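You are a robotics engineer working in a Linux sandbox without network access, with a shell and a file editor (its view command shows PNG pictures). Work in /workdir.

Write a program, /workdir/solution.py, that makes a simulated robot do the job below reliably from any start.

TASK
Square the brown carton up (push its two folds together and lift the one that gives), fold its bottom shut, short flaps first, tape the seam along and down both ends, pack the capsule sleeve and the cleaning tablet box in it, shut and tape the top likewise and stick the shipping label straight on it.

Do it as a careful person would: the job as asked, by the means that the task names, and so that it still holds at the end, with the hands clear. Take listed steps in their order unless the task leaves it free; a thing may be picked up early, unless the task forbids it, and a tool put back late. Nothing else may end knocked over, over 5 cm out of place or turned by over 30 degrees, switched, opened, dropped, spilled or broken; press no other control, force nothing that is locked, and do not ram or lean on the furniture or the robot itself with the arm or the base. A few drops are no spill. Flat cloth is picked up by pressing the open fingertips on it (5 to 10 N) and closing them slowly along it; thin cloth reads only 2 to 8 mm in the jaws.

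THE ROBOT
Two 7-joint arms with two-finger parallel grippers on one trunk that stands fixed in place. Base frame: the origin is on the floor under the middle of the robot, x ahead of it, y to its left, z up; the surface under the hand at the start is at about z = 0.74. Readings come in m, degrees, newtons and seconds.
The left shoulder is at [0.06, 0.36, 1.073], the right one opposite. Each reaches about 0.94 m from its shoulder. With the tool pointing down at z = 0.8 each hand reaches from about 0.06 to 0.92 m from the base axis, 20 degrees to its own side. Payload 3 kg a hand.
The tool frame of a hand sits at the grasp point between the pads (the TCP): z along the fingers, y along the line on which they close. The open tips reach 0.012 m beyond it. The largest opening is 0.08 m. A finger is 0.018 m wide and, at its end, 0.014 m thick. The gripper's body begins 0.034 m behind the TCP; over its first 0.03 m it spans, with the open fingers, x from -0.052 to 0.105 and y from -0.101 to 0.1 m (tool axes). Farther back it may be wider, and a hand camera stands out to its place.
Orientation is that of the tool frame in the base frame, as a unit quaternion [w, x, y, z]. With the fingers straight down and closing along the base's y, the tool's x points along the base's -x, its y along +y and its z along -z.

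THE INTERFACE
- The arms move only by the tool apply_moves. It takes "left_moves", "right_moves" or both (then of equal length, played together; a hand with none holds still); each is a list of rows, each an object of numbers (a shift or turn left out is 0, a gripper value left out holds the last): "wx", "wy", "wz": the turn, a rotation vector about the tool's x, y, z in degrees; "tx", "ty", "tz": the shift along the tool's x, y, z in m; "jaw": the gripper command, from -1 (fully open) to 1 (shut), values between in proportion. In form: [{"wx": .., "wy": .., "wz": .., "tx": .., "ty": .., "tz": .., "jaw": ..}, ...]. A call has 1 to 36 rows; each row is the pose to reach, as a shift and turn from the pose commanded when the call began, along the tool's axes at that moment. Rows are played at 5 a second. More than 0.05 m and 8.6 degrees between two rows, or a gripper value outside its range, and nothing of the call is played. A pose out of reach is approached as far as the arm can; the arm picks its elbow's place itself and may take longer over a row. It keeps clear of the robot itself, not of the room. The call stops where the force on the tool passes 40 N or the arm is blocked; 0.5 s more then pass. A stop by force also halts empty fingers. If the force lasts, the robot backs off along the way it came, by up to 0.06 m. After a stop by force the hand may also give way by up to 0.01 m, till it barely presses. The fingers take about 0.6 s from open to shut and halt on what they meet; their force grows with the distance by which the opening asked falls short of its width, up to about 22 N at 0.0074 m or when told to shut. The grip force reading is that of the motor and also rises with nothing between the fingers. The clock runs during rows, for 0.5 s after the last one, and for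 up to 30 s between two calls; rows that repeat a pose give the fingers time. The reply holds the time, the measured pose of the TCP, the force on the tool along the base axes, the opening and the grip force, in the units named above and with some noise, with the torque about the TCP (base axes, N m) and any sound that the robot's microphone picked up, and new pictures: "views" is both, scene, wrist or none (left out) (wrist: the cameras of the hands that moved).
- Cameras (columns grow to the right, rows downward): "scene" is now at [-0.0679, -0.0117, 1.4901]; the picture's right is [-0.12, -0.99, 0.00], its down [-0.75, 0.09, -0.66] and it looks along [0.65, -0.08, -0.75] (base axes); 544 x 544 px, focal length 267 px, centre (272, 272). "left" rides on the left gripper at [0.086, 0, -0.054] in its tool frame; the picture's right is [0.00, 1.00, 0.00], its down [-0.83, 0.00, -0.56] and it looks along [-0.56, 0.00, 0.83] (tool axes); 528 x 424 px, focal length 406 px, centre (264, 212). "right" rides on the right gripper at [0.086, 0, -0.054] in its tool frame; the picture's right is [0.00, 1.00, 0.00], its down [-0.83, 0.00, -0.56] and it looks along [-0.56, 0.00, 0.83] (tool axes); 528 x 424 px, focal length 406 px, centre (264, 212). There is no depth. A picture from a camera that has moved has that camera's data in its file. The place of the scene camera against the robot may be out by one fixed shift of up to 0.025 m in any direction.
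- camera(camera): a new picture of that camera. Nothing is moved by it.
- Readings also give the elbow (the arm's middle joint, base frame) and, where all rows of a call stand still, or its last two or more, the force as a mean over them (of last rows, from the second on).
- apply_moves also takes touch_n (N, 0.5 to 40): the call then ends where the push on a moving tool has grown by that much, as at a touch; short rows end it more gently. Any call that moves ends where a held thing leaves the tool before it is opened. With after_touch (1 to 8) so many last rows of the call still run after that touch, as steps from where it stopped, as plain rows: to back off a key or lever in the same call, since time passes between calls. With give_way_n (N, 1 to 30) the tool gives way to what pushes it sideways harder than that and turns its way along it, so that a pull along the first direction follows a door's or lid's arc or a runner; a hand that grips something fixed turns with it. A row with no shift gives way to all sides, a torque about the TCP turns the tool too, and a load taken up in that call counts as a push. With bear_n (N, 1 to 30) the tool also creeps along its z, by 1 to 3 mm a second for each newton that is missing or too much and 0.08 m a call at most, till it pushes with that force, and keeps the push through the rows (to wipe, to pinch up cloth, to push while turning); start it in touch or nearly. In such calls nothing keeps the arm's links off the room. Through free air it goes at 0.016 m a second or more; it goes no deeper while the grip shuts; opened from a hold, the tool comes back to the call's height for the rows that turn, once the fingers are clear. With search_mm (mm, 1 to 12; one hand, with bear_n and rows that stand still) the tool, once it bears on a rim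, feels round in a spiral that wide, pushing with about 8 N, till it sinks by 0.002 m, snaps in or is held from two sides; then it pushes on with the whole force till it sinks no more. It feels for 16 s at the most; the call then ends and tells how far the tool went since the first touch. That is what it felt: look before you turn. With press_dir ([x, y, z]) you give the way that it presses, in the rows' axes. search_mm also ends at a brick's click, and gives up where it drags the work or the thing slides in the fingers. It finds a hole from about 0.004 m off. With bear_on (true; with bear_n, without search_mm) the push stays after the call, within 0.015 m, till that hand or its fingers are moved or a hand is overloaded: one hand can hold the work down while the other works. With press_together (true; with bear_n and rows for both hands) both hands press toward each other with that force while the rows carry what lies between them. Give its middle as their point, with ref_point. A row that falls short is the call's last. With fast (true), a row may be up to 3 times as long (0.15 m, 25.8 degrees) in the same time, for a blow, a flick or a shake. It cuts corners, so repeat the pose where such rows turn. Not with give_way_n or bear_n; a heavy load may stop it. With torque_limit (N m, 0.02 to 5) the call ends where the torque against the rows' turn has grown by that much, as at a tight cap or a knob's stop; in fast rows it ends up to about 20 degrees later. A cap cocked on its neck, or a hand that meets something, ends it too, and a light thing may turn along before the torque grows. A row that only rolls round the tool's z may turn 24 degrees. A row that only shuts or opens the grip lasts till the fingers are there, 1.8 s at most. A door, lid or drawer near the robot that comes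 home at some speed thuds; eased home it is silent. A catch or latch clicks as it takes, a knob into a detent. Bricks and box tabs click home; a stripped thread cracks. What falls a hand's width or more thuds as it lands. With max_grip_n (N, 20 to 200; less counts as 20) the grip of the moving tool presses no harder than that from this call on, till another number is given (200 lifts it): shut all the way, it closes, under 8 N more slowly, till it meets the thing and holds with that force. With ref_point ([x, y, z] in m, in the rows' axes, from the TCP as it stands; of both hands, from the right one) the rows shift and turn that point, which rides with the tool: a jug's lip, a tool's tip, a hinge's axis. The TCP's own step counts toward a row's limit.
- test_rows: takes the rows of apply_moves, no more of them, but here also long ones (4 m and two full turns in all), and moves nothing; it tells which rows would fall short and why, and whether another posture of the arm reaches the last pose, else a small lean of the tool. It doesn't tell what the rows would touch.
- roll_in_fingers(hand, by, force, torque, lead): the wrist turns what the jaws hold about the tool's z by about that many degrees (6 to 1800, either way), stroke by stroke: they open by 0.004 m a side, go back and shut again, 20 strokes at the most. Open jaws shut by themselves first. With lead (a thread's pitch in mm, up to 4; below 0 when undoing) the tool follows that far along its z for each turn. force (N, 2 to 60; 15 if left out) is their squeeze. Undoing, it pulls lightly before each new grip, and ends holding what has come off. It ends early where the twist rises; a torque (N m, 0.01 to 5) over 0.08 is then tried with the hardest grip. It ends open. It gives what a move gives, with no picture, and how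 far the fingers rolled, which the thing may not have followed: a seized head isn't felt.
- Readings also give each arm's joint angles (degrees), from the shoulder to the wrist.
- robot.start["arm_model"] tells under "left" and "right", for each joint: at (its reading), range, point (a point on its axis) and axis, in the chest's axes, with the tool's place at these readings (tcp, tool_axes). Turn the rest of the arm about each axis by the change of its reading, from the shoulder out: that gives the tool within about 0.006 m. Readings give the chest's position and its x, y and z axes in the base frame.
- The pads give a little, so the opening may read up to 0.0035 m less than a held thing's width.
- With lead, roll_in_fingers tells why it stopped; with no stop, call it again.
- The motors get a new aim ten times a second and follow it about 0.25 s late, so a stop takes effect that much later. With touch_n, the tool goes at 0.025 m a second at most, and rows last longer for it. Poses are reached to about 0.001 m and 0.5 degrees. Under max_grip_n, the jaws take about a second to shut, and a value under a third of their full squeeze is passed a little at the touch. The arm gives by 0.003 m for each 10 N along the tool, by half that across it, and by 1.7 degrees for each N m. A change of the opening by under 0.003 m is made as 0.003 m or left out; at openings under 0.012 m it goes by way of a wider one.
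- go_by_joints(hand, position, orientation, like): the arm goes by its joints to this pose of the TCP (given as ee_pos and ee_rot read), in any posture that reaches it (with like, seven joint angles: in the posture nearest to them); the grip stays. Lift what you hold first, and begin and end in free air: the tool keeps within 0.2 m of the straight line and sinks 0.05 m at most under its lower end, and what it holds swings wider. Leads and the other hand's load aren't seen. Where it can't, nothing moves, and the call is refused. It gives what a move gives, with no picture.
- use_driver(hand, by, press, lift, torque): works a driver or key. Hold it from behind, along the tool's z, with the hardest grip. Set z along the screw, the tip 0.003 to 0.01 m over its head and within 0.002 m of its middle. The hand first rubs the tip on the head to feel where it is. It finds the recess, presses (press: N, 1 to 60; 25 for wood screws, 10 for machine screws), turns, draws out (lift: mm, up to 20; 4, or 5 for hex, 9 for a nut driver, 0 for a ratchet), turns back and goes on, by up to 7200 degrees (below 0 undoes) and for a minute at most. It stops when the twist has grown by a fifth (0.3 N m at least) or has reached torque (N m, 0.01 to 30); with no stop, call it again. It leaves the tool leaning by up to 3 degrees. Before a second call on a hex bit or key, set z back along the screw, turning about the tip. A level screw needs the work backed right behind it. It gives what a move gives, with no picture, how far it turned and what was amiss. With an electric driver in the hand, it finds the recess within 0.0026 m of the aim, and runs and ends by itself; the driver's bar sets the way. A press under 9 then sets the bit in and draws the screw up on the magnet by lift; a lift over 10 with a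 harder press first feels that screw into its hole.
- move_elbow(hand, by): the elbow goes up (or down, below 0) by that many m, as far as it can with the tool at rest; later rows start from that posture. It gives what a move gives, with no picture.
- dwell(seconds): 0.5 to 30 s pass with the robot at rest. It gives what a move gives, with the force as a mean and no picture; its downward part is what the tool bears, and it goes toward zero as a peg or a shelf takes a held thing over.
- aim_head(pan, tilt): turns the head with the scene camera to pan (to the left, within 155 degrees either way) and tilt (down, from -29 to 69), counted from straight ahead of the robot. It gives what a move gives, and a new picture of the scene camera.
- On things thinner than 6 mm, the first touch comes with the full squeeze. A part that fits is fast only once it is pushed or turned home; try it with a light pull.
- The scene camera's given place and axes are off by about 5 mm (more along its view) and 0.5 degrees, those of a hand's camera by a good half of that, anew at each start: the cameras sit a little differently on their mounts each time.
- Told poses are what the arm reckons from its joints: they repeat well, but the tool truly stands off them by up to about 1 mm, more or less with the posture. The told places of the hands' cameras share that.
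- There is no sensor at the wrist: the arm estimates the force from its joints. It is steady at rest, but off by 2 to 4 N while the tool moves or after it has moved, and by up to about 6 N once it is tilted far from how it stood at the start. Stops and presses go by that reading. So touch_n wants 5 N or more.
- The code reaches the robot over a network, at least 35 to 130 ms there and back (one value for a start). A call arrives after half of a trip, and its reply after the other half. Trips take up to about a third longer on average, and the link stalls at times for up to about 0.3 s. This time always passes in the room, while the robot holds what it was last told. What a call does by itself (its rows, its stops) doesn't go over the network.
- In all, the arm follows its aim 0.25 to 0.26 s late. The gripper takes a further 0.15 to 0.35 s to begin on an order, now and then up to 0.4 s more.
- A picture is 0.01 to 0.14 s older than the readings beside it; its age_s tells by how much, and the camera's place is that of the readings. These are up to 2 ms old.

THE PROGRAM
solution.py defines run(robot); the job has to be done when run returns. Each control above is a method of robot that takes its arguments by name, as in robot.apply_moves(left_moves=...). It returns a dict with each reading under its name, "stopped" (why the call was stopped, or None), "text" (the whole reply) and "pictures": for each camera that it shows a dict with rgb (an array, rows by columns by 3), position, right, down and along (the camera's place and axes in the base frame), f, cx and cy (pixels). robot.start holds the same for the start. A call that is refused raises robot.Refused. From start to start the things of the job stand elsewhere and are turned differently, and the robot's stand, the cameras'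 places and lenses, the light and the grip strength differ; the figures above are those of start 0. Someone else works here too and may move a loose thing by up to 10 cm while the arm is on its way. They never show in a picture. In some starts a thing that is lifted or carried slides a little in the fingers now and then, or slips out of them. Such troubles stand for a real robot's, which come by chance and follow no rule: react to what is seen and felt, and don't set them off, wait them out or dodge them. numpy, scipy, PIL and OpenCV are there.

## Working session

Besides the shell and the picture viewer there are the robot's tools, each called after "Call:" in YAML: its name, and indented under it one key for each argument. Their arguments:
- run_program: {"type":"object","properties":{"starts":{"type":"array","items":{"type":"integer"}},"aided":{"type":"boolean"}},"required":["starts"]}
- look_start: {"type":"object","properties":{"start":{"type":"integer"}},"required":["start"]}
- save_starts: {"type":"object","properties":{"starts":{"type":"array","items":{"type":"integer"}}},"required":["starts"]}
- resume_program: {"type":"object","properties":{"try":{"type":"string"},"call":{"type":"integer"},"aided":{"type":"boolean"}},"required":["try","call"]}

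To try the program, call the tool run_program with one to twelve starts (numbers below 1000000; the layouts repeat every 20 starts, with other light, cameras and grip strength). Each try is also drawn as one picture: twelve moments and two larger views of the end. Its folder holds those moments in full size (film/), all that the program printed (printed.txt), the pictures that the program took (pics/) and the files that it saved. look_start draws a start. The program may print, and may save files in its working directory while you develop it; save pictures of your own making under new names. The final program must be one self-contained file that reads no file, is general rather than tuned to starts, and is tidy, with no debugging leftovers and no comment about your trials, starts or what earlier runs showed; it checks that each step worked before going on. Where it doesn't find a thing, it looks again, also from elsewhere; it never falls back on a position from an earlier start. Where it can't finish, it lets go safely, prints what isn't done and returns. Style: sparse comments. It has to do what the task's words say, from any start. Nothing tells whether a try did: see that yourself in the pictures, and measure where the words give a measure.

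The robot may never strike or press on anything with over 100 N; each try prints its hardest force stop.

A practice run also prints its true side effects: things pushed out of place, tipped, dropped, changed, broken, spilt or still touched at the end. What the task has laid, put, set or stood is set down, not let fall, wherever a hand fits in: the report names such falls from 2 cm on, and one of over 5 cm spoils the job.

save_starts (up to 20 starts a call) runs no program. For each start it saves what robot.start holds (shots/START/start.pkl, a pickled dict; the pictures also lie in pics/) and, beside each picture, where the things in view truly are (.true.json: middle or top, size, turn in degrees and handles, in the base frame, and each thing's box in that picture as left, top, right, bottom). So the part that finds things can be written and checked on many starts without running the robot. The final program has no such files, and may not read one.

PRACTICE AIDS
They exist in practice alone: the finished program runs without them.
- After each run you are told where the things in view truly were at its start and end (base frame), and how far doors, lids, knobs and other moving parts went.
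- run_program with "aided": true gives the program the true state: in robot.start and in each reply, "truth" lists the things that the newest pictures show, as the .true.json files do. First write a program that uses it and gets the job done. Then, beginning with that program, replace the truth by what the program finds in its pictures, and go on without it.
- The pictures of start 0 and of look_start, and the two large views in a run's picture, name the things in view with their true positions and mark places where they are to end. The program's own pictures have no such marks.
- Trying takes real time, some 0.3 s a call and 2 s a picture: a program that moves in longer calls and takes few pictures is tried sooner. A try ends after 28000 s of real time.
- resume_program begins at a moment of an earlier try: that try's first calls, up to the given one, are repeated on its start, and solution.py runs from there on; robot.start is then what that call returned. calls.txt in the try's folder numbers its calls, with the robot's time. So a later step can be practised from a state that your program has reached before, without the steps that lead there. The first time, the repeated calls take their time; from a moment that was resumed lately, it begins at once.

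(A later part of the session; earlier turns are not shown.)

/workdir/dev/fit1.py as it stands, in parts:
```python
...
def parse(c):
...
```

```bash
cd /workdir && cat src/e_plan.py src/g_run.py mkfinal.py
```

```text
HAND_POINTS = np.vstack([block((-0.022, 0.022), np.linspace(-0.1, 0.1, 7), (-0.036, -0.07, -0.11)),
                         block((0.05, 0.08, 0.108), (-0.013, 0.013), (-0.05, -0.082)),
                         block([-0.052], (-0.016, 0.016), (-0.043, -0.08)), disc(0, 0, 0.05, (-0.15, -0.22))[::3]])
CARRY = 0.12
CORNER, CELL, CELLS = V(0.15, -0.75, TABLE), 0.01, (80, 140, 32)
GRID = CORNER + CELL * np.moveaxis(np.indices(CELLS), 0, -1)
BODIES = {GUN: gun_body(), LABEL: feeder_shape(), CARTON: flat_shape(), **{name: goods_shape(name) for name in SIZE}}


def hand_points(poses, gap=0.0):
    points = np.vstack([HAND_POINTS, block((-0.009, 0.009), (-gap / 2 - 0.014, gap / 2 + 0.014), (0.012, -0.015))])
    return np.vstack([p + points @ r.T for p, r in poses])


def filled(corners, step=0.04):
    low, high = corners.min(0), corners.max(0)
    return block(*(np.linspace(a, b, int((b - a) / step) + 2) for a, b in zip(low, high)))


def solid(parts, place):
    taken = np.zeros(CELLS, bool)
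    for part in parts:
        outline, foot = np.int32(16 * (placed(part, place) - CORNER)[:, 1::-1] / CELL), np.zeros(CELLS[:2], np.uint8)
        cv2.fillConvexPoly(foot, cv2.convexHull(outline), 1, shift=4)
        taken |= (foot[..., None] > 0) & (GRID[..., 2] < part[:, 2].max() + CELL / 2)
    return taken


def traced(points):
    taken, cells = np.zeros(CELLS, bool), np.int32(np.round((points - CORNER) / CELL))
    taken[tuple(cells[np.all((cells >= 0) & (cells < CELLS), axis=1)].T)] = True
    return taken


class Room:
    """Tells how far points keep from the cells that are taken."""

    def __init__(self, *taken):
        taken = np.any(taken, axis=0)
        self.distance = CELL * (ndimage.distance_transform_edt(~taken) - ndimage.distance_transform_edt(taken))

    def clearance(self, points):
        return ndimage.map_coordinates(self.distance, ((points - CORNER) / CELL).T, order=1, mode="nearest").min()


def clutter(views, places):
    """The cells taken by things that are not part of the job. These are taken to rise backward from their foot."""
    ground, bare, covered = GRID[:, :, 0], np.zeros(CELLS[:2], bool), np.zeros(CELLS[:2], bool)
    for view in views:
        known = np.any([view.draw(BODIES[name], place) for name, place in places.items()], axis=0)
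        in_sight = (cv2.dilate(np.uint8(known), np.ones((15, 15))) == 0) & view.over_table
        bare |= view.sample(view.table * view.over_table, ground) > 0.5
        covered |= view.sample(in_sight, ground) > 0.99
    covered = ndimage.binary_closing(ndimage.binary_opening(covered & ~bare, np.ones((2, 2))), np.ones((1, 19))) & ~bare
    height = np.zeros(CELLS[:2])
    for i in range(1, CELLS[0]):
        height[i] = covered[i] * np.clip(height[i - 1] + 1.9 * CELL, 0.025, 0.27)
    return covered[..., None] & (GRID[..., 2] - TABLE <= height[..., None])


def lying_place(bench):
    return V(bench[0] + 0.025, bench[1], 0)


def flip_sweep(flip):
    """The points that the hands and the carton take up in a quarter turn, for several shares of it."""
    before, after = flip[:2]
    body = filled(block((-0.121, 0.121), (-HALF[1], HALF[1]), (-0.07, 0.07)), 0.07)
    if before != LYING:
        body = body[body[:, 0] > -0.07] @ rot(Y, 90).T
    elif after == UPRIGHT:
        body = body[body[:, 0] < 0.07]
    sweep = {}
    for k in (0, 0.3, 0.7, 1):
        poses = [flip_pose(h, flip, k, 0.01 * (0 < k < 1), out) for h in HANDS for out in ([0] if 0 < k < 1 else (0, 0.022))]
        height = TABLE + (before - TABLE) * np.cos(k * np.pi / 2) + (after - TABLE) * np.sin(k * np.pi / 2)
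        sweep[k] = np.vstack([hand_points(poses), body @ rot(Y, 90 * k).T + height * Z])
    return sweep


GUN_POINTS = np.vstack([filled(part, 0.03) for part in BODIES[GUN][::2]] + [BODIES[GUN][1]])
FLAT_POINTS = filled(block((-0.121, 0.121), (-0.17, 0.17), [TABLE + 0.005]))
SQUARING_SWEEP = np.vstack([hand_points([square_pose(h, a, -0.012 * (a < 5)) for a in (2, 20, 45, 70, 105)], 0.046 * (h == R)) for h in HANDS])
FLIP_SWEEPS = [flip_sweep(flip) for flip in FLIPS]
BENCH_SWEEPS = [
    FLIP_SWEEPS[0][1],
    hand_points([short_pose(UPRIGHT, h, a, 0.015 * (a == 0)) for h in HANDS for a in (0, 60, 100, 139)], 0.08),
    hand_points([long_pose(UPRIGHT, h, a) for h in HANDS for a in (-80, -10, 30, 92)], 0.06),
    hand_points([spread_pose(UPRIGHT, h, a) for h in HANDS for a in (60, 115)], 0.06),
    hand_points([hold_pose(UPRIGHT, y, 0) for y in (-0.053, 0.04)] + [gun_pose(UPRIGHT, 0.138, -0.045)]),
    filled(block((-0.03, 0.03), (0.1, 0.18), (UPRIGHT - 0.01, UPRIGHT + 0.05)))]
OPEN_CARTON = [block((-0.14, 0.14), (-HALF[1], HALF[1]), (TABLE, UPRIGHT + 0.09)),
               block((-HALF[0], HALF[0]), (-0.11, 0.11), (TABLE, UPRIGHT + 0.12))]


def turning_sweeps(number, start, end):
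    return [placed(points, part_way(start, end, k)) for k, points in FLIP_SWEEPS[number].items()]


def bench_sweeps(bench):
    lying = lying_place(bench)
    return [*(placed(points, bench) for points in BENCH_SWEEPS), *turning_sweeps(1, bench, lying), *turning_sweeps(2, lying, bench)]


def opening_sweeps(start, flat, bench):
    slide = [placed(FLAT_POINTS, part_way(start, flat, k)) for k in (0.5, 0.75, 1)] * bool(np.any(start != flat))
    return [placed(SQUARING_SWEEP, flat), *turning_sweeps(0, flat, bench)[:-1], *slide]


def lack(room, points, wanted=0.025):
    return max(0.0, wanted - room.clearance(points))


def crowding(room, sweeps):
    return 40 * sum(lack(room, points) ** 2 for points in sweeps)


def stretch(carton):
    """How far the carton stands beyond the line up to which the right arm gets behind its left end with ease."""
    return max(0, carton[0] - 0.43 + 0.7 * (carton[1] + 0.085))


def choose_bench(fixed, goods, edge):
    """Where the carton stands to be shut."""
    def cost(bench):
        x, y, yaw = bench
        sweeps = bench_sweeps(bench)
        return (crowding(fixed, sweeps) + 0.1 * lack(goods, np.vstack(sweeps)) + 0.6 * stretch(bench) + 0.3 * max(0, 0.43 - x)
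                + max(0, edge + 0.095 - x) + 0.0004 * abs(yaw + 2) + 0.02 * abs(y + 0.1))

    benches = block(np.arange(0.42, 0.47, 0.005), np.arange(-0.17, -0.045, 0.01), (-8, -5, -2, 1, 4))
    return min((bench for bench in benches if stretch(bench) < 0.02), key=cost)


def choose_flat(fixed, goods, edge, start, bench):
    """Where the flat carton is squared up: where it lies, if there is room and the elbows allow it."""
    def cost(flat):
        x, y, yaw = flat
        sweeps = opening_sweeps(start, flat, bench)
        folded = max(0, 0.405 + 0.0045 * abs(yaw - 2 + 40 * min(0, y)) - x)
        overhang = max(0, edge + 0.085 + 0.0017 * abs(yaw) - x)
        moved = 0.003 * np.any(flat != start) + 0.02 * np.linalg.norm((flat - start) * (1, 1, 0.002))
        return (crowding(fixed, sweeps) + 0.1 * lack(goods, np.vstack(sweeps), 0.015) + 2 * folded + 2 * overhang
                + 0.3 * max(0, y - 0.04) + 0.01 * max(0, abs(yaw) - 20) + max(0, x - 0.51) + moved)

    rough = sorted([start, *block(np.arange(0.4, 0.505, 0.015), np.arange(-0.18, 0.07, 0.015), range(-15, 21, 5))], key=cost)
    return max((climb(lambda flat: -cost(flat), flat, (0.007, 0.007, 2), 2) for flat in rough[:8]), key=lambda result: result[1])[0]


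def grasp_points(name, lean=28, roll=0):
    pose = grasp_pose(name, lean, roll)
    return hand_points([pose, shifted(pose, 0.05 * Z)], SIZE[name][1] + 0.022)


Way = collections.namedtuple("Way", "cramped hand end lean roll onward goal")


def grasps(name, place, room, leans=(28,)):
    """The ways to take a thing, the roomiest first. `end` is its place as seen from the end that is held."""
    ways = []
    for h, end, lean, roll in itertools.product(HANDS, (place, place + V(0, 0, 180)), leans, (0, 14, -14)):
        cramped = 2 * lack(room, placed(grasp_points(name, lean, roll), end), 0.02) + 0.02 * max(0, SIDE[h] * (MIDDLE - end[1]))
        ways.append(Way(cramped + 0.0005 * abs(roll) + 0.00005 * abs(lean), h, end, lean, roll, [], None))
    return sorted(ways, key=lambda way: way.cramped)


def bearing(h, place):
    """How far a thing is from a shoulder, and by how much it is turned from pointing at it."""
    dx, dy = 0.06 - place[0], 0.36 * SIDE[h] - place[1]
    return np.hypot(dx, dy), wrap(place[2] - np.degrees(np.arctan2(dy, dx)))


def carried(h, a, b, k):
    """The place of a thing on its way from a to b, turning the way round that the wrist can go."""
    place = part_way(a, b, k)
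    place[2] += part_way(bearing(h, a)[1], bearing(h, b)[1], k) - bearing(h, place)[1]
    return place


def packings(name, start, room, carton):
    for way in grasps(name, start, room):
        goals = {heading: carton + V(0, 0, 90 * heading) for heading in (-1, 1)}
        for heading, goal in sorted(goals.items(), key=lambda item: abs(bearing(way.hand, item[1])[1])):
            over = [levelled(on(carried(way.hand, way.end, goal, k), grasp_pose(name))) for k in (0, 0.5)]
            inside = [on(carton, pack_pose(1 if name == SLEEVE else -1, heading, z)) for z in (1.03, 0.87, 0.817)]
            yield way._replace(onward=over + inside)


def parkings(name, start, now, later, swept, edge):
    """Ways to set a thing down clear of the carton's path, where it can be taken again."""
    body, hand, upright = filled(BODIES[name][0], 0.03), grasp_points(name), grasp_points(name, 0)
    ways, takes = [], grasps(name, start, now, (0, 14, -14, 28))
    for h in HANDS:
        spots = []
        for place in block(np.arange(0.28, 0.72, 0.02), MIDDLE + SIDE[h] * np.arange(-0.1, 0.51, 0.02), range(-180, 180, 30)):
            (reach, turn), points = bearing(h, place), placed(body, place)
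            to_wrist = reach + 0.17 * np.cos(np.radians(turn))
            if reach > 0.28 and to_wrist < 0.73 and abs(turn) < 95 and points[:, 0].min() > edge + 0.015 and now.clearance(points) > 0.01:
                cramped = 2 * lack(swept, points, 0.03) + lack(now, points) + lack(later, placed(hand, place), 0.03)
                spots.append((cramped + lack(now, placed(upright, place), 0.02) + 0.03 * max(0, reach - 0.55), place))
        for (cost, place), way in itertools.product(sorted(spots, key=lambda spot: spot[0])[:100], takes):
            if way.hand == h:
                effort = np.linalg.norm(wrap(place - way.end) * (0.005, 0.005, 3e-5))
                ways.append(way._replace(cramped=way.cramped + cost + effort, goal=place))
    for way in sorted(ways, key=lambda way: way.cramped):
        places, load = [carried(way.hand, way.end, way.goal, k) for k in steps(0, 1, 0.125)], np.vstack([grasp_points(name, way.lean), body])
        if min(now.clearance(placed(load + CARRY * Z, place)) for place in places) > 0.015 and now.clearance(placed(load, way.goal)) > 0.008:
            *over, pose = [on(place, grasp_pose(name, way.lean)) for place in (*places[1::2], way.goal)]
            yield way._replace(onward=[*(shifted(p, CARRY * Z) for p in over), pose, levelled(pose)])


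def taking_poses(name, way):
    return on(way.end, grasp_pose(name, way.lean, way.roll)), shifted(on(way.end, grasp_pose(name, way.lean)), CARRY * Z)


def first_in_reach(name, ways, arms):
    tried = collections.Counter()
    for way in ways:
        kind, arm = (way.hand, way.end[2], way.lean, way.roll), arms[way.hand]
        pose, lifted = taking_poses(name, way)
        if not tried[kind] and arm.posture([levelled(pose), pose, lifted])[1] < 4:
            tried[kind] = 99
        tried[kind] += 1
        if tried[kind] < 4 and arm.posture([levelled(pose), pose, lifted, *way.onward])[1] > 4:
            return way


def out_of_bounds(point, edge):
    return max(0, bearing(R, point)[0] - 0.7) + max(0, edge + 0.08 - point[0])


def hanging_route(start, end, room, edge):
    """The places through which the gun is carried while it hangs by its tail: behind the carton, if that is in the way."""
    body = fallen(GUN_POINTS, (0, 0, 0, HANGING_Z + GUN_TAIL[0], 90, 0))

    def route(v):
        return np.array([start + (*v[:2], 0), v[2:5], v[5:], end])

    def cost(v):
        places = route(v)
        sweeps = [placed(body, place) for a, b in zip(places, places[1:]) for place in np.linspace(a, b, 10)]
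        return (crowding(room, sweeps) + sum(out_of_bounds(place, edge) for place in places) + 0.05 * np.hypot(*v[:2])
                + 0.01 * np.linalg.norm(np.diff(places[:, :2], axis=0), axis=1).sum())

    guesses = [(0, 0, 0.6, start[1], start[2], 0.6, end[1], yaw) for yaw in (start[2], end[2])]
    guesses.append((0, 0, 0.6, start[1], end[2], 0.6, end[1], end[2]))
    return route(max((climb(lambda v: -cost(v), v, (0.03, 0.03, *(0.03, 0.03, 20) * 2), 2) for v in guesses), key=lambda result: result[1])[0])


def rightings(lie, place, room, edge, arm):
    """Ways to raise the fallen gun by its tail till it hangs, carry it to its place and lay it down on its plate."""
    yaw, pitch, over = lie[2], lie[4], 180 * (abs(wrap(lie[5])) > 90)
    nose = fallen(GUN_TAIL, lie) - on((0, 0, yaw), tail_pose(pitch, 0))[0]
    for goal in (V(x, *place[1:]) for x in (place[0], 0.44, 0.47) if x >= max(place[0], 0.41)):
        end = V(*placed(GUN_NOSE, goal)[:2], yaw + over + wrap(goal[2] - yaw - over))
        route, ways = hanging_route(V(*nose[:2], yaw + over), end, room, edge), []
        for turn, lean in ((0, 0), (0, 20), (0, -10), (180, 0), (180, -20), (180, 10)):
            rise = [shifted(on((0, 0, yaw), tail_pose(part_way(pitch, 90, k), turn, lean * (1 - k))), part_way(nose, (*route[0, :2], 0.02), k))
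                    for k in np.linspace(0, 1, 8)]
            carry = [on(spot, (HANGING_Z * Z, down(turn - over))) for spot in route]
            lay = [on(end, tail_pose(a, turn - over, -a / 2)) for a in range(70, -1, -10)]
            ways.append((rise, carry + [raised(lay[0], HANGING_Z)], lay))
        for rise, carry, lay in sorted(ways, key=lambda way: lack(room, hand_points(way[0], 0.056))):
            if room.clearance(hand_points(rise[:1])) > 0 and arm.posture([levelled(rise[0]), *rise, *carry, *lay])[1] > 3:
                yield rise, carry, lay


def slidings(lie, goal):
    start, end = (V(*fallen(GUN_HUB, (*place, *lie[3:]))[:2], place[2]) for place in (lie[:3], goal))
    return [(0, [on(start, hub_pose(turn, 0.06)), *(on(place, hub_pose(turn, -0.006)) for place in (start, end))])
            for turn in (90, -90, 0, 180)]


def tippings(lie, room):
    """Strokes that tilt a gun by its roll till it comes off its edge, and their cost: onto its plate is best."""
    up, place = np.sign(wrap(lie[5])), V(*fallen(GUN_HUB, lie)[:2], lie[2])
    for side, camera in itertools.product((-1, 1), (-X, X)):
        at, tool = fallen(GUN_HUB + 0.036 * up * Y, lie), rot(Z, lie[2]) @ rot(Y, lie[4]) @ rot(X, 90 * up) @ frame(-up * Y, camera)
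        pivot, turns = placed(V(0, 0.025 * side, TABLE), place), [rot(axes(place)[1][:, 0], -side * a) for a in (0, 14, 28, 42)]
        poses = [(pivot + turn @ (at - pivot), turn @ tool) for turn in turns]
        above, away = (shifted(pose, -0.06 * pose[1][:, 2]) for pose in poses[::3])
        body = fallen(GUN_POINTS, (-GUN_HUB[0], 0.07 * side, 0, GUN_Z, 0, 180 * (side != up)))
        yield lack(room, placed(body, place)) + 0.008 * (side != up) + 0.001 * camera[0], [above, *poses, away]


def roomier(lie, room, edge):
    """A place nearby at which there is room for the hand at the gun's tail."""
    hand = hand_points([(fallen(GUN_TAIL, (0, 0, 0, *lie[3:])), down())], 0.056)
    body = fallen(GUN_POINTS, (0, 0, 0, *lie[3:]))

    def cost(place):
        return (crowding(room, [placed(hand, place), placed(body, place)]) + 0.02 * np.linalg.norm((place - lie[:3]) * (1, 1, 0.002))
                + out_of_bounds(placed(GUN_TAIL, place), edge - 0.1) + out_of_bounds(placed(GUN_HUB, place), edge))

    return climb(lambda place: -cost(place), lie[:3], (0.02, 0.02, 10), 2)[0]


def choose_peeling(label, carton, room, arms, blocked):
    """The hand that takes the label, its swing and its pitch."""
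    def rating(way):
        h, swing, pitch = way
        peel = peel_poses(h, swing, label, pitch)
        margin = min(arms[h].posture(poses)[1] for poses in ([levelled(peel[0]), *peel], lay_poses(h, swing, carton)))
        by_other_arm = swing == 0 and bearing(OTHER[h], peel[0][0] - 0.25 * peel[0][1][:, 2])[0] < 0.25
        cramped = lack(room, hand_points(peel[1:3] + peel[-3:-2], 0.045), 0.02)
        return min(margin, 15) - 0.1 * swing - 15 * by_other_arm - 1500 * cramped - 50 * (way in blocked)

    return max(((h, *angles) for h in (R, L) for angles in ((0, 45), (25, 58))), key=rating)


def run(robot):
    job = Job(robot)
    plan, done = job.steps(), 0
    try:
        while done < len(plan) and job.carry_out(plan[max(0, done - 1)], plan[done]):
            done += 1
    finally:
        job.withdraw()
        print("Not done: " + "; ".join(step.what for step in plan[done:]) if done < len(plan) else "The job is done.")
#!/usr/bin/env python
import glob,re
s=''.join(open(f).read() for f in sorted(glob.glob('/workdir/src/[a-g]_*.py')))
s=s.replace('    def note(self, *a):\n        pass\n\n','')
s=re.sub(r'^ *self\.note\(.*\n','',s,flags=re.M)
assert 'note' not in s
open('/workdir/solution.py','w').write(s.rstrip()+'\n'); compile(s,'s','exec'); print(len(s.splitlines()),'lines')
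```

```bash
cd /workdir && sed -n 1,330p src/f_job.py
```

```text
SHAPES = {CARTON: flat_shape, GUN: gun_shape, LABEL: label_shape,
          SLEEVE: partial(goods_shape, SLEEVE), TABLETS: partial(goods_shape, TABLETS)}
FLAP_STATES = ((0, 0), (85, 0), (85, 50), (90, 90), (0, -64), (85, -64))
Load = collections.namedtuple("Load", "name least_gap place way_back like", defaults=[None])
Step = collections.namedtuple("Step", "what do check ready", defaults=[lambda: None, None])


class Job:
    def __init__(self, robot):
        self.robot, self.bot = robot, Bot(robot)
        self.lenses = {camera: Lens() for camera in HANDS}
        self.places, self.shapes, self.edge, self.clutter, self.bench = {}, {CARTON: flat_shape()}, 0.0, None, None
        self.held, self.lost, self.blocked, self.doubted = {}, {}, set(), np.zeros(3)
        self.seen, self.strips, self.fresh_strip, self.peeling = None, [], False, None
        self.gun_retreat, self.gun_shift = [], 0.0

    def picture(self, camera):
        return self.robot.camera(camera=camera)["pictures"][camera]

    def view(self, camera):
        self.seen = View(self.picture(camera), self.lenses[camera], self.edge, self.bot.gap(camera))
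        return self.seen

    def home(self, hands=(R, L), poses=HOME):
        for h in hands:
            if np.linalg.norm(self.bot.aim[h][0] - poses[h][0]) > 0.01:
                self.bot.enter({h: [poses[h]]})

    def alone(self, h, poses, gap):
        other = OTHER[h]
        near = min(np.linalg.norm((at - HOME[other][0])[:2]) for at, _ in poses) < 0.3
        self.home([other], ASIDE if near else HOME)
        self.bot.enter({h: poses}, {h: gap})

    def look(self, target, distance, lean=20):
        h = L if target[1] > (-0.2 if target[0] < 0.55 else -0.03) else R
        h = OTHER[h] if h in self.held else h
        self.alone(h, [view_pose(h, target, distance, lean)], 0.08)
        return self.view(h)

    def search(self, name, shape, views):
        """Looks for a thing in these views and, while it isn't found, at the best guess and all over the table."""
        spots, guessing = [(0.45, -0.05), (0.5, -0.4), (0.5, 0.3), (0.65, -0.1)], False
        while True:
            match, place = max((view.search(name, shape) for view in views), key=lambda result: result[0])
            if match > 0.5:
                return place
            guessing = match > 0.3 and not guessing
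            if not (guessing or spots):
                raise Failed(f"the {name} wasn't found")
            x, y = place[:2] if guessing else spots.pop(0)
            views = [self.look(V(min(x, 0.7), y, TABLE), 0.42)]

    def locate(self, name, shape=None, extras=((),), play=0, near=None):
        """A close look at a thing. Gives its place, then the shape's arguments: one of extras, refined if it has play."""
        shape, place = shape or SHAPES[name], self.places[name] if near is None else near
        for lean in (20, 20, 30, 12):
            corners = placed(np.vstack(shape(*extras[0])), place)
            middle, span = (corners.max(0) + corners.min(0)) / 2, np.ptp(corners, axis=0)
            view = self.look(middle, 0.25 + 0.5 * span[2] + 0.3 * span[1], lean)
            fitted, match = view.fit(name, shape, [(*place, *extra) for extra in extras], (0.016, 0.016, 6, *[play] * len(extras[0])))
            self.note(name, fitted, match)
            if match > 0.65 and np.linalg.norm(fitted[:2] - place[:2]) < 0.04:
                self.places[name], self.shapes[name] = fitted[:3], shape(*fitted[3:])
                return fitted
            place = fitted[:3] if match > 0.65 else self.search(name, partial(shape, *extras[0]), [view])
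        raise Failed(f"the {name} doesn't look as it should")

    def confirm(self, name, h, slack=(0.014, 0.014, 10)):
        """A last look from right beside a thing. A place that was looked at anew after a doubt is trusted."""
        place = self.places[name]
        fitted, match = self.view(h).fit(name, lambda: self.shapes[name], [place], (0.006, 0.006, 3), 4, whole=False)
        self.note("confirm", name[:3], (fitted - place) * (1000, 1000, 1), match)
        if (match < 0.5 or np.any(abs(fitted - place) > slack)) and np.any(abs(self.doubted - place) > slack):
            self.doubted = place
            raise Failed(f"the {name} seems to have been moved")

    def note(self, *a):
        pass

    def see_tube(self, far=0.121):
        if abs(self.locate(CARTON, lambda lean: tube_shape(lean, far), [(0,)], 16)[3]) > 12:
            raise Failed("the carton isn't square")

    def see_flaps(self, z, short, long, goods=()):
        """Checks the standing carton, and puts it back on its spot if it has strayed."""
        find = partial(self.locate, CARTON, partial(box_shape, z), sorted(FLAP_STATES, key=lambda state: state != (short, long)))
        place, angles = np.split(find(), [3])
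        if np.any(np.sign(angles) != np.sign((short, long))):
            raise Failed("the flaps don't stand as they should")
        if np.any(abs(place - self.bench) > (0.016, 0.016, 6)) or stretch(place) > 0.026:
            self.flip((z, z, 0.035 * Z, 0))
            find()
        for name in goods:
            if not self.seen.holds(name, self.places[CARTON]):
                raise Failed(f"the {name} isn't in the carton")

    def see_tape(self, z):
        self.fresh_strip = False
        self.see_flaps(z, 90, 90)
        place = self.places[CARTON]
        self.bot.enter({h: [on(place, end_view(h, z))] for h in HANDS})
        contrast = [self.view(h).tape_contrast(place, SIDE[h], z + HALF[2] - 0.033) for h in HANDS]
        self.note("tails", tuple(contrast))
        if min(contrast) < 0.14 and self.strips.count(z) < 3:
            raise Failed("the tape doesn't run down both ends")

    def room(self, *names, extra=()):
        return Room(self.clutter, *extra, *(solid(BODIES[name], self.places[name]) for name in names))

    def both(self, place, pose, values, retry=True):
        """Both hands follow pose(h, value). If a jolt stops them, they go on once from where they are."""
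        paths = {h: [on(place, pose(h, v)) for v in values] for h in HANDS}
        try:
            self.bot.play(paths)
        except Failed:
            if not retry:
                raise
            self.both(place, pose, values[nearest(paths[R], self.bot.aim[R]):], False)

    def survey(self):
        self.bot.enter({h: [LOOKOUT[h]] for h in HANDS}, {h: 0.08 for h in HANDS})
        pictures = {h: [self.picture(h)] for h in HANDS}
        self.bot.move_all({h: [rolled(LOOKOUT[h], -SIDE[h] * a) for a in (15, 30, 45)] for h in HANDS})
        for h in HANDS:
            pictures[h].append(self.picture(h))
            self.lenses[h].calibrate(pictures[h], self.bot.gap(h))
        starts = sum((View(pictures[h][0], self.lenses[h]).table_starts() for h in HANDS), [])
        if len(starts) < 5:
            raise Failed("the table's edge wasn't found")
        self.edge = float(np.percentile(starts, 25))
        views = [View(pictures[h][i], self.lenses[h], self.edge) for i in (0, 1) for h in HANDS]
        self.places = {name: self.search(name, shape, views) for name, shape in SHAPES.items()}
        self.clutter = clutter(views[:2], self.places)

    def choose_flat(self, *fixed):
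        return choose_flat(self.room(GUN, LABEL, *fixed), self.room(*SIZE), self.edge, self.places[CARTON], self.bench)

    def plan_path(self):
        """Chooses the carton's spot. Gives the points that it and the hands pass on the way there, and at work there."""
        self.bench = choose_bench(self.room(GUN, LABEL), self.room(*SIZE), self.edge)
        return opening_sweeps(self.places[CARTON], self.choose_flat(), self.bench) + bench_sweeps(self.bench)

    def make_room(self):
        """Sets things aside if they lie in the carton's path, or could not be taken once it stands."""
        sweeps, gun, room = self.plan_path(), self.places[GUN], self.room(CARTON, *SIZE)
        shifts = [x - gun[0] for x in (0.48, 0.46, 0.44) if x > gun[0] + 0.05 and room.clearance(placed(GUN_POINTS, (x, *gun[1:]))) > 0.012]
        if shifts and not self.gun_shift and crowding(self.room(GUN, LABEL), sweeps) > 0.02:
            self.see_gun()
            self.take_gun(shifts[0])
            self.put_back(R)
            sweeps = self.plan_path()
        passed = np.vstack([*sweeps, placed(hand_points([gun_grasp()], 0.05), self.places[GUN])])
        for name, others in ((TABLETS, ()), (SLEEVE, (TABLETS,))):
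            later = self.room(GUN, LABEL, *others, extra=[solid(OPEN_CARTON, self.bench)])
            now = self.room(*(other for other in self.places if other != name))
            in_the_way = Room(solid(BODIES[name], self.places[name])).clearance(passed) < 0.014
            way = None if in_the_way else first_in_reach(name, packings(name, self.places[name], later, self.bench), self.bot.arms)
            if way is None or way.roll or way.cramped > 0.02:
                way = self.take_goods(name, parkings(name, self.locate(name), now, later, Room(traced(passed)), self.edge))
                self.set_down(way.hand, way.goal, *way.onward[:-1])

    def check_held(self, h):
        name, least_gap, place, *_ = self.held[h]
        if self.bot.gap(h) < least_gap or "left the tool" in str(self.bot.last["stopped"]):
            del self.held[h]
            self.lost[name], self.places[name] = place, V(*self.bot.pose(h)[0][:2], self.places[name][2])
            self.bot.jaws(h, self.bot.gap(h) + 0.01)
            raise Failed(f"the {name} slipped out")

    def set_down(self, h, place, *poses):
        *over, pose = poses
        self.bot.move(h, *over, shifted(pose, 0.05 * Z), shifted(pose, 0.025 * Z))
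        self.check_held(h)
        self.bot.creep(h, pose, touch_n=10)
        self.check_held(h)
        self.bot.jaws(h, self.bot.gap(h) + 0.024)
        self.places[self.held.pop(h).name] = place
        self.bot.move(h, shifted(pose, 0.05 * Z), over[-1])

    def take_goods(self, name, ways):
        way = first_in_reach(name, (way for way in ways if (way.hand, way.lean, way.roll) not in self.blocked), self.bot.arms)
        if way is None:
            raise Failed(f"the {name} is out of reach")
        bot, h, (pose, lifted) = self.bot, way.hand, taking_poses(name, way)
        self.note("take", h, str(way.end.round(2)), way.lean, way.roll, way.cramped, "" if way.goal is None else str(way.goal.round(2)))
        self.alone(h, [shifted(pose, 0.07 * Z), pose, lifted, *way.onward], SIZE[name][1] + 0.022)
        self.confirm(name, h)
        self.blocked.add((h, way.lean, way.roll))
        bot.lower(h, pose)
        self.blocked.clear()
        for opening in V(*SIZE[name][1:]) - 0.0045:
            bot.jaws(h, opening + 0.0032 * bool(way.roll))
            if bot.gap(h) > opening + (0.004 if way.roll else 0.0008):
                break
        if way.roll:
            bot.move(h, shifted(pose, 0.01 * Z))
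            bot.jaws(h, opening)
        self.held[h] = Load(name, opening + 0.0008, way.end, (lifted, pose))
        self.note("grip", bot.gap(h), bot.last[h + "_finger_force"])
        bot.move(h, shifted(pose, 0.02 * Z), lifted)
        self.check_held(h)
        return way

    def slide_carton(self):
        for height in (0.0085, 0.0075, 0.007, 0.0065):
            start = self.locate(CARTON)
            flat = self.choose_flat(*SIZE)
            if np.linalg.norm((flat - start) * (1, 1, 0.003)) < 0.012:
                return
            h = L if start[1] + flat[1] > -0.1 else R
            over, press = (touch(V(0, 0, TABLE + z), down(), -Z, 0.08) for z in (0.03, height))
            self.alone(h, [on(start, over), on(flat, press)], 0.08)
            self.confirm(CARTON, h)
            self.bot.creep(h, on(start, press), touch_n=20)
            self.bot.play({h: path(self.bot.aim[h], [on(flat, press)], 0.008, 2)})
            self.bot.move(h, on(flat, over), raised(on(flat, over), 0.95))
            self.places[CARTON] = flat
        self.locate(CARTON)

    def square(self):
        self.slide_carton()
        bot, place = self.bot, self.places[CARTON]
        K = axes(place)[1]
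        outside = {h: shifted(on(place, square_pose(h, 2)), K @ Y * SIDE[h] * 0.012) for h in HANDS}
        bot.enter({h: [shifted(outside[h], 0.012 * Z), *(on(place, square_pose(h, a)) for a in (45, 90))] for h in (R, L)}, {L: 0.0, R: 0.046})
        self.confirm(CARTON, L, (0.05, 0.015, 6))
        bot.creep(L, shifted(outside[L], 0.003 * Z), step=0.002)
        bot.creep(L, shifted(outside[L], -0.005 * Z), step=0.0005, touch_n=6)
        error = np.clip(bot.pose(L)[0][2] + 0.0015 - outside[L][0][2], -0.002, 0.003) * Z

        def pose(h, a, press=0.003):
            return shifted(square_pose(h, a, push, press), error * (h == L))

        bot.move_all({L: [shifted(outside[L], error)], R: [outside[R]]}, step=0.005)
        push, rest = 0.0, bot.force(R)
        bot.creep(L, on(place, pose(L, 2)))
        for push in steps(-0.003, 0.03, 0.003):
            bot.creep(R, on(place, pose(R, 2)))
            if (rest - bot.force(R)) @ K @ Y > 18:
                break
        else:
            raise Failed("the fingers missed the folds")
        self.note("push", error[2], push, rest - bot.force(R))
        self.both(place, pose, steps(2, 131, 4))
        bot.dwell(25)
        bot.play({R: [on(place, pose(R, a, 0.001)) for a in steps(131, 94.5, 4)]})
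        bot.creep(R, shifted(bot.aim[R], K @ V(0, -0.012, 0.008)), step=0.002)
        bot.move_all({h: [shifted(bot.aim[h], K @ V(0, SIDE[h] * 0.03, 0.1))] for h in HANDS})
        self.places[CARTON] = place + (*K[:2, 1] * 0.01, 0)

    def flip(self, flip):
        start, end = self.places[CARTON], lying_place(self.bench) if flip[1] == LYING else self.bench

        def pose(h, k, lift=0.0, out=-0.002):
            return on(part_way(start, end, k), flip_pose(h, flip, k, lift, out))

        def play(values):
            self.bot.play({h: [pose(h, *v) for v in values] for h in HANDS})

        self.bot.enter({h: [pose(h, 0, 0.08, 0.045), pose(h, 0), pose(h, 0.3, 0.015), pose(h, 0.6, 0.015), pose(h, 1)] for h in (R, L)},
                       {h: 0.0 for h in HANDS})
        self.confirm(CARTON, L)
        self.bot.move_all({h: [pose(h, 0, 0, 0.0185)] for h in HANDS})
        play([(0, 0, out) for out in (0.0125, 0.0075, 0.0035, 0.0015, 0, -0.002, -0.002)])
        play([(0, lift) for lift in (0.002, 0.006, 0.011, 0.015)] + [(k * k * (3 - 2 * k), 0.015) for k in steps(0, 1, 1 / 25)]
             + [(1, lift) for lift in (0.011, 0.007, 0.004, 0.002, 0.0005, 0)])
        play([(1, 0, out) for out in (0.0005, 0.0035, 0.0115, 0.0215)] + [(1, up, 0.0215 + up / 4) for up in steps(0, 0.16, 0.04)])
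        self.places[CARTON] = V(*end)

    def bend(self, pose, angles, gap, seconds, away, hover=0.015):
        """Both hands bend two opposite flaps together, so that the carton stays put, and hold them till the creases set."""
        bot, place, (start, limit, back) = self.bot, self.places[CARTON], angles
        bot.enter({h: [on(place, shifted(pose(h, start, hover), 0.03 * Z)), *(on(place, pose(h, a)) for a in (start, 10, 90, limit))]
                   for h in (R, L)}, {h: gap for h in HANDS})
        self.confirm(CARTON, L)
        bot.move_all({h: [on(place, pose(h, start, hover))] for h in HANDS}, step=0.015)
        self.both(place, lambda h, off: pose(h, start, off), hover * V(0.66, 0.33, 0.13, 0))
        self.both(place, pose, [*steps(start, -10, 4)] * (start < -10) + [*steps(max(start, -10), 40, 2.8), *steps(40, limit, 4.5)])
        bot.dwell(seconds)
        self.both(place, pose, steps(limit, back, 5))
        bot.move_all({h: [shifted(bot.aim[h], axes(place)[1] @ (away * (SIDE[h], SIDE[h], 1)))] for h in HANDS})

    def fold_short_flaps(self, z):
        self.bend(partial(short_pose, z), (0, 152 if z == UPSIDE_DOWN else 139, 65), 0.08, 25, V(0, 0.05, 0.13))

    def fold_long_flaps(self, z):
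        self.bend(partial(long_pose, z), (0 if z == UPSIDE_DOWN else -75, 92, 30), 0.06, 20, V(-0.03, 0, 0.1))

    def spread_flaps(self):
        self.bend(partial(spread_pose, UPRIGHT), (0, 115, 45), 0.06, 3, 0.1 * Z, 0.008)

    def gun_way(self, place):
        """The poses down to the gun, and the posture that they need if it lies close to the shoulder."""
        pose = on(place, gun_grasp())
        way = [shifted(pose, V(max(0.04, 0.49 - pose[0][0]), 0, 0.24)), shifted(pose, 0.05 * Z), pose]
        return way, ELBOW_OUT if self.bot.arms[R].posture(way)[1] < 9 else None

    def take_gun(self, shift=0.0):
        """Picks the gun up. It is to be put down again this far ahead of where it lay."""
        bot, ((high, above, pose), like) = self.bot, self.gun_way(self.places[GUN])
        bot.enter({R: [high, above, pose]}, {R: 0.05}, like)
        bot.move(R, above)
        self.confirm(GUN, R)
        bot.lower(R, pose)
        bot.jaws(R, 0.0)
        self.gun_shift += shift
        place = self.places[GUN] + shift * X
        way, like = self.gun_way(place)
        self.held[R] = Load(GUN, 0.015, place, way[::2], like)
        bot.move(R, above, high)
        self.check_held(R)

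    def put_back(self, h):
        *_, place, way_back, like = self.held[h]
        if like:
            self.bot.enter({h: way_back}, like=like)
        self.set_down(h, place, *way_back)

    def find_fallen_gun(self):
        """Looks at it from all sides: where it was last, and then all over the table."""
        spots = [self.places[GUN], (0.55, -0.35), (0.5, 0.15), (0.62, -0.1), (0.5, -0.55)]
        for _ in range(7):
            target, views = V(*spots.pop(0)[:2], GUN_Z), []
            for yaw in (0, 70, -70, 180):
                pose = side_view(target, yaw)
                h = L if pose[0][1] > MIDDLE else R
                if self.bot.arms[h].posture([levelled(pose), pose])[1] > 4 and self.passes(partial(self.alone, h, [pose], 0.08)):
                    views.append(View(self.picture(h), self.lenses[h]))
            lie, match = fit_fallen_gun(views, self.shapes[CARTON], self.places[CARTON], self.edge) if len(views) > 1 else (None, 0.0)
```

```bash
cd /workdir && sed -n 331,610p src/f_job.py
```

```text
            self.note("fallen", lie, match, views)
            if match > 0.3:
                spots.insert(0, fallen(V(0.06, 0, GUN_Z), lie))
                if match > 0.5 and np.linalg.norm((spots[0] - target)[:2]) < 0.12:
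                    self.places[GUN] = spots[0]
                    return lie
            spots.append(target)
        raise Failed("the tape gun wasn't found")

    def start_stroke(self, strokes, room, gap):
        """Takes a hand to the start of the stroke that has room and is in reach. Gives the hand and the stroke."""
        def rating(choice):
            h, (cost, poses) = choice
            return min(10, self.bot.arms[h].posture(poses)[1]) - 1000 * (cost + lack(room, hand_points(poses, gap))) - (h == L)

        h, (_, poses) = max(itertools.product(HANDS, strokes), key=rating)
        self.alone(h, poses, gap)
        return h, poses

    def slide_gun(self, lie, goal, room):
        """Two fingertips bear on the gun's head and push it over the table."""
        bot, (h, (_, first, last)) = self.bot, self.start_stroke(slidings(lie, goal), room, 0.07)
        bot.creep(h, first, touch_n=7)
        bot.play({h: path(bot.aim[h], [raised(last, bot.aim[h][0][2])], 0.006, 2)}, bear_n=12)
        bot.sync(h)
        bot.move(h, shifted(bot.aim[h], 0.06 * Z))

    def tip_gun(self, lie, room):
        bot, (h, (_, grip, *tilted, away)) = self.bot, self.start_stroke(tippings(lie, room), room, 0.08)
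        bot.lower(h, grip)
        bot.jaws(h, 0.048)
        try:
            bot.creep(h, *tilted)
        finally:
            bot.jaws(h, 0.08)
        bot.creep(h, away, step=0.008)

    def right_gun(self, rise, carry, lay):
        bot = self.bot
        self.alone(R, [shifted(rise[0], 0.06 * Z), *rise, *carry, *lay], 0.056)
        bot.lower(R, rise[0])
        bot.jaws(R, 0.0)
        try:
            for poses in (rise, carry, lay):
                if bot.gap(R) > 0.015:
                    bot.creep(R, *poses, step=0.02)
                    self.note("righting", bot.gap(R), bot.force(R))
        finally:
            bot.jaws(R, 0.045)
            self.places[GUN] = bot.aim[R][0] + 0.1 * X
        bot.move(R, shifted(bot.aim[R], 0.06 * Z))

    def fetch_gun(self, place):
        """Brings a gun that has slipped out back to its place."""
        self.passes(partial(self.locate, CARTON, self.shapes[CARTON].copy))
        room = self.room(LABEL, *SIZE, extra=[solid(self.shapes[CARTON], self.places[CARTON])])
        for _ in range(7):
            lie = self.find_fallen_gun()
            off = wrap(place - lie[:3])
            if abs(wrap(lie[5], 180)) > 60:
                self.tip_gun(lie, room)
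            elif np.any(abs(V(*off, *wrap(lie[4:]))) > (0.15, 0.15, 50, 8, 20)):
                way = next(rightings(lie, place, room, self.edge, self.bot.arms[R]), None)
                self.right_gun(*way) if way else self.slide_gun(lie, roomier(lie, room, self.edge), room)
            elif np.any(abs(off) > (0.018, 0.018, 8)):
                self.slide_gun(lie, lie[:3] + off, room)
            else:
                self.places[GUN] = lie[:3]
                return
        raise Failed("the tape gun isn't back in its place")

    def see_gun(self):
        place = self.places[GUN]
        if not self.passes(partial(self.locate, GUN)):
            self.lost[GUN] = place
            raise Failed("the tape gun doesn't lie as it did")

    def recover(self):
        for name, place in list(self.lost.items()):
            self.fetch_gun(place) if name == GUN else self.locate(name)
            del self.lost[name]

    def tape(self, z):
        """The left hand holds the flaps down; the gun rolls up the left end, along the seam and down the right end."""
        bot, place, end, slid = self.bot, self.places[CARTON], HALF[1], 0.0

        def holding(along, *ups):
            return [on(place, hold_pose(z, along, up)) for up in ups]

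        def roll(points):
            bot.heard = ""
            bot.play({R: [on(place, gun_pose(z, *point, slid=slid)) for point in points]})
            self.note("roll", bot.force(R), bot.heard)
            self.check_held(R)
            return bot.heard

        if self.fresh_strip:
            return
        self.see_gun()
        self.home([R])
        bot.enter({L: holding(-0.053, 0.13, 0)}, like=WRIST_CLEAR)
        self.confirm(CARTON, L)
        bot.move(L, *holding(-0.053, 0.055), gap=0.08)
        bot.creep(L, *holding(-0.053, 0.02))
        bot.creep(L, *holding(-0.053, -0.004), gap=0.06)
        self.note("hold", bot.last["left_joint angles"], bot.force(L), bot.last["right_finger_force"])
        self.take_gun(-self.gun_shift * (z == UPRIGHT))
        detour = [on(place, pose) for pose in gun_detour(z)]
        self.gun_retreat = detour[-2::-1]
        bot.move(R, *detour)
        self.note("gun", bot.last["right_joint angles"], bot.last["right_finger_force"])
        press = np.interp(bot.last["right_finger_force"], (24, 40), (0.005, 0.002)) + 0.003 * self.strips.count(z)
        for deep in press + V(0, 0.003, 0.006, 0.009):
            rise = [(end - deep - 0.6 * press * ramp(up, -0.045, 0) + 0.005 * ramp(up, 0, 0.015), up) for up in steps(-0.045, 0.027, 0.0036)]
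            if "rip" in roll([(end + out - deep, -0.045) for out in steps(0.03, 0, 0.003)] + rise[:7]) and "rip" in roll(rise[7:]):
                break
            bot.move(R, shifted(bot.aim[R], 0.04 * Y), detour[-1], step=0.01)
        else:
            raise Failed("the tape didn't take")
        roll([(end - s - deep, 0.027) for s in (0.005, 0.01)] + [(end - 0.01 - deep, 0.025)])
        rest = bot.force(R)[2]
        for up in steps(0.025, 0, 0.0015):
            bot.play({R: [on(place, gun_pose(z, end - 0.01 - deep, up))]})
            if bot.force(R)[2] > rest + 7:
                slid = up - 0.012
                break
        self.note("slid", slid, bot.force(R)[2] - rest)
        if "rip" not in roll([(end - s, 0.0095) for s in steps(0.01 + deep, 0.05, 0.003)]):
            raise Failed("the tape didn't take")
        bot.creep(L, *holding(-0.053, 0.02), step=0.005)
        bot.move(L, on(place, shifted(hold_pose(z, -0.05, 0.04), -0.11 * X)))
        self.gun_retreat = [on(place, gun_pose(z, -end - 0.13, 0.05, -110))]
        roll([(end - s, 0.0095, np.interp(s, (0.05, 0.19), (-85, -130))) for s in steps(0.05, 0.2, 0.006)])
        bot.move(L, *holding(0.04, 0.04, 0.008))
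        bot.creep(L, *holding(0.04, -0.005))
        self.note("hold2", bot.force(L))
        roll([(-end - out, 0.0095, -130) for out in steps(-0.007, 0.024, 0.004)]
             + [(-end - 0.024, 0.0095 - 0.0145 * k, -130 - 30 * k) for k in steps(0, 1, 0.15)]
             + [(-end - out, -0.005, -160) for out in steps(0.024, 0.004 - press / 2, 0.003)])
        roll([(-end - 0.004 + press / 2, up, -160) for up in steps(-0.005, -0.042, 0.004)])
        if "snap" not in roll([(-end - out, -0.042, np.interp(out, (0.02, 0.06), (-160, -141))) for out in steps(0.004, 0.13, 0.008)]):
            raise Failed("the tape wasn't cut")
        self.strips.append(z)
        self.fresh_strip = True
        bot.move_all({R: self.gun_retreat, L: holding(0.04, 0.1)})
        self.gun_retreat = []
        self.put_back(R)

    def pack(self, name, others):
        bot, place = self.bot, self.places[CARTON]
        if self.seen.holds(name, place):
            return
        room = self.room(GUN, LABEL, *others, extra=[solid(OPEN_CARTON, place)])
        way = self.take_goods(name, packings(name, self.locate(name), room, place))
        h, (*over, inside) = way.hand, way.onward
        bot.move(h, *over)
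        self.check_held(h)
        bot.lower(h, inside, 0.015)
        bot.jaws(h, self.held.pop(h).least_gap + 0.0097)
        self.places[name] = place
        bot.move(h, shifted(bot.aim[h], 0.03 * Z), raised(bot.aim[h], 1.0), step=0.025)

    def take_label(self):
        bot, label, place = self.bot, self.locate(LABEL), self.places[CARTON]
        room = self.room(GUN, extra=[solid(box_shape(UPRIGHT), place)])
        h, swing, pitch = self.peeling = choose_peeling(label, place, room, bot.arms, self.blocked)
        self.note("peel", *self.peeling)
        _, before, *bent, peeled, lifted = poses = peel_poses(h, swing, label, pitch)
        self.blocked.add(self.peeling)
        self.home([OTHER[h]], ASIDE if h == R else HOME)
        bot.enter({h: poses}, {h: 0.045})
        self.blocked.clear()
        self.confirm(LABEL, h)
        bot.move(h, before)
        bot.move(h, bent[0], step=0.01)
        bot.play({h: bent + bent[-1:] * 5}, {h: [*np.linspace(0.045, 0.014, len(bent))] + [0.0] * 5})
        self.held[h] = Load(LABEL, -1, label, (lifted, bent[-1]))
        bot.creep(h, peeled)
        bot.move(h, lifted, step=0.012)

    def stick_label(self):
        if not self.held:
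            self.take_label()
        bot, place, (h, swing, _) = self.bot, self.places[CARTON], self.peeling
        *laying, free, away = poses = lay_poses(h, swing, place)
        other = OTHER[h]

        def dab(along, *ups):
            return [on(place, dab_pose(other, along, up)) for up in ups]

        bot.enter({h: poses})
        bot.enter({other: dab(0.11, 0.12) + dab(0.035, 0) + dab(-0.05, 0)}, {other: 0.03})
        bot.creep(h, *laying)
        bot.move(other, *dab(0.02, 0.02))
        bot.creep(other, *dab(0.02, -0.004))
        del self.held[h]
        bot.jaws(h, 0.012)
        bot.creep(h, free, step=0.002)
        bot.move(h, away)
        self.home([h])
        for along in (0.02, 0.047, 0.0, -0.02, -0.047):
            bot.creep(other, *dab(along, 0.006, -0.004, -0.004, 0.006))
        bot.move(other, raised(bot.aim[other], 1.0))

    def see_label(self):
        place = self.places[CARTON]
        goal = V(*placed(LABEL_ACROSS * X, place)[:2], place[2] + 90)
        off = self.locate(LABEL, partial(label_shape, UPRIGHT + HALF[2]), near=goal) - goal
        if np.linalg.norm(off[:2]) > 0.03 or abs(wrap(off[2], 180)) > 8:
            raise Failed("the label isn't straight on the carton")

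    def withdraw(self, keep=None):
        """Lifts the hands off the work, puts back what they hold, and takes them home."""
        bot, retreat, self.gun_retreat = self.bot, self.gun_retreat, []
        calmly = partial(contextlib.suppress, Failed, self.robot.Refused)
        bot.sync(*HANDS)
        for h in list(self.held):
            self.passes(partial(self.check_held, h))
        for pose in retreat and [shifted(bot.aim[R], 0.02 * Z), *retreat[nearest(retreat, bot.aim[R]):]]:
            with calmly():
                bot.move(R, pose, step=0.02)
        for h in sorted(HANDS, key=lambda h: -bot.aim[h][0][2]):
            back = shifted(bot.aim[h], 0.02 * Z - 0.015 * bot.aim[h][1][:, 2])
            if back[0][2] < 1.03:
                with calmly():
                    bot.move(h, back, levelled(back), step=0.02)
        for h in sorted(HANDS, key=lambda h: h not in self.held):
            with calmly():
                if h in self.held and self.held[h].name != keep:
                    bot.enter({h: self.held[h].way_back}, like=self.held[h].like)
                    self.set_down(h, self.held[h].place, *self.held[h].way_back)
            with calmly():
                self.home([h])
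            if h in self.held:
                self.passes(partial(self.check_held, h))

    def steps(self):
        flaps, bottom, top = partial(partial, self.see_flaps), UPSIDE_DOWN, UPRIGHT
        return [Step("look the table over", self.survey),
                Step("make room", self.make_room),
                Step("square the carton up", self.square, self.see_tube),
                Step("stand it bottom up", partial(self.flip, FLIPS[0]), flaps(bottom, 0, 0)),
                Step("fold the bottom's short flaps", partial(self.fold_short_flaps, bottom), flaps(bottom, 85, 0)),
                Step("fold the bottom's long flaps", partial(self.fold_long_flaps, bottom), flaps(bottom, 85, 50)),
                Step("tape the bottom", partial(self.tape, bottom), partial(self.see_tape, bottom), flaps(bottom, 85, 50)),
                Step("lay the carton on its side", partial(self.flip, FLIPS[1]), partial(self.see_tube, HALF[2])),
                Step("stand it upright", partial(self.flip, FLIPS[2]), flaps(top, 0, 0)),
                Step("spread the top's long flaps", self.spread_flaps, flaps(top, 0, -64)),
                Step("pack the capsule sleeve", partial(self.pack, SLEEVE, [TABLETS]), flaps(top, 0, -64, [SLEEVE])),
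                Step("pack the tablet box", partial(self.pack, TABLETS, []), flaps(top, 0, -64, SIZE)),
                Step("fold the top's short flaps", partial(self.fold_short_flaps, top), flaps(top, 85, -64)),
                Step("fold the top's long flaps", partial(self.fold_long_flaps, top), flaps(top, 85, 50)),
                Step("tape the top", partial(self.tape, top), partial(self.see_tape, top), flaps(top, 85, 50)),
                Step("stick the label on", self.stick_label, self.see_label)]

    def carry_out(self, before, step):
        """Does a step. After a trouble it looks whether the step before still stands, else whether this one came off."""
        for attempt in range(5):
            try:
                self.recover()
                if attempt and not self.passes(step.ready or before.check):
                    step.check()
                    return True
                step.do()
                step.check()
                return True
            except (Failed, self.robot.Refused) as trouble:
                print(f"Trouble in the step '{step.what}': {trouble}")
                self.note("trouble")
                self.withdraw(keep=LABEL)
        return False

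    def passes(self, check):
        with contextlib.suppress(Failed):
            check()
            return True
        return False
```

```bash
cd /workdir && ./mkfinal.py && cp solution.py final_v3.py && python - <<'E'
import ast,re
s=open('/workdir/solution.py').read()
t=ast.parse(s)
names=[n.name for n in ast.walk(t) if isinstance(n,(ast.FunctionDef,ast.ClassDef))]
for n in t.body:
    if isinstance(n,ast.Assign):
        for x in ast.walk(n):
            if isinstance(x,ast.Name) and isinstance(x.ctx,ast.Store): names.append(x.id)
for n in set(names):
    if len(re.findall(r'\b'+n+r'\b',s))<2: print('unused',n)
print(max(map(len,s.splitlines())), 'truth' in s, 'open(' in s)
E
grep -n "^def \|^class " solution.py | wc -l; grep -n -B2 -A1 "^CAMERA_AT\|^# Poses are\|^HAND_POINTS\|^SHAPES\|^def run" solution.py
```

```text
1698 lines
143 False False
97
306-
307-
308:CAMERA_AT = V(0.086, 0, -0.054)
309-CAMERA_AXES = np.array([[0, 1, 0], [-0.8264, 0, -0.5631], [-0.5631, 0, 0.8264]])
--
612-    lie = climb(score, lie, (0.006, 0.006, 4, 0.006, 4, 12), 4)[0]
613-    return lie, sorted(view.match("red", reds(view, lie)[:1], (0, 0, 0)) for view in views)[-2]
614:# Poses are (position, rotation) of a hand, in the axes of the thing that they work on.
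615-LOOKOUT = {L: (V(0.35, 0.27, 1.25), rot(Z, -12) @ rot(Y, 12) @ down()),
--
787-
788-
789:HAND_POINTS = np.vstack([block((-0.022, 0.022), np.linspace(-0.1, 0.1, 7), (-0.036, -0.07, -0.11)),
790-                         block((0.05, 0.08, 0.108), (-0.013, 0.013), (-0.05, -0.082)),
--
1097-
1098-
1099:SHAPES = {CARTON: flat_shape, GUN: gun_shape, LABEL: label_shape,
1100-          SLEEVE: partial(goods_shape, SLEEVE), TABLETS: partial(goods_shape, TABLETS)}
--
1688-
1689-
1690:def run(robot):
1691-    job = Job(robot)
```

```bash
cd /workdir && python - <<'E'
import re
p='/workdir/src/c_vision.py'; s=open(p).read().rstrip()+'\n\n\n'; open(p,'w').write(s)
p='/workdir/src/a_base.py'; s=open(p).read()
if not s.startswith('"""'):
    s='"""Squares up a carton, tapes its bottom, packs it, tapes its top and labels it."""\n'+s
open(p,'w').write(s)
E
./mkfinal.py && cp solution.py final_v3.py && head -5 solution.py && sed -n 612,619p solution.py
```

```text
1701 lines
"""Squares up a carton, tapes its bottom, packs it, tapes its top and labels it."""
import collections
import contextlib
import itertools
from functools import partial
    lie = best([V(x, y, yaw + 90 - 90 * s, z, s * pitch, roll + turn) for s in (1, -1) for turn in (0, 90, 180, 270)])
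    lie = climb(score, lie, (0.006, 0.006, 4, 0.006, 4, 12), 4)[0]
    return lie, sorted(view.match("red", reds(view, lie)[:1], (0, 0, 0)) for view in views)[-2]


# Poses are (position, rotation) of a hand, in the axes of the thing that they work on.
LOOKOUT = {L: (V(0.35, 0.27, 1.25), rot(Z, -12) @ rot(Y, 12) @ down()),
           R: (V(0.35, -0.39, 1.25), rot(Z, 12) @ rot(Y, 12) @ down())}
```

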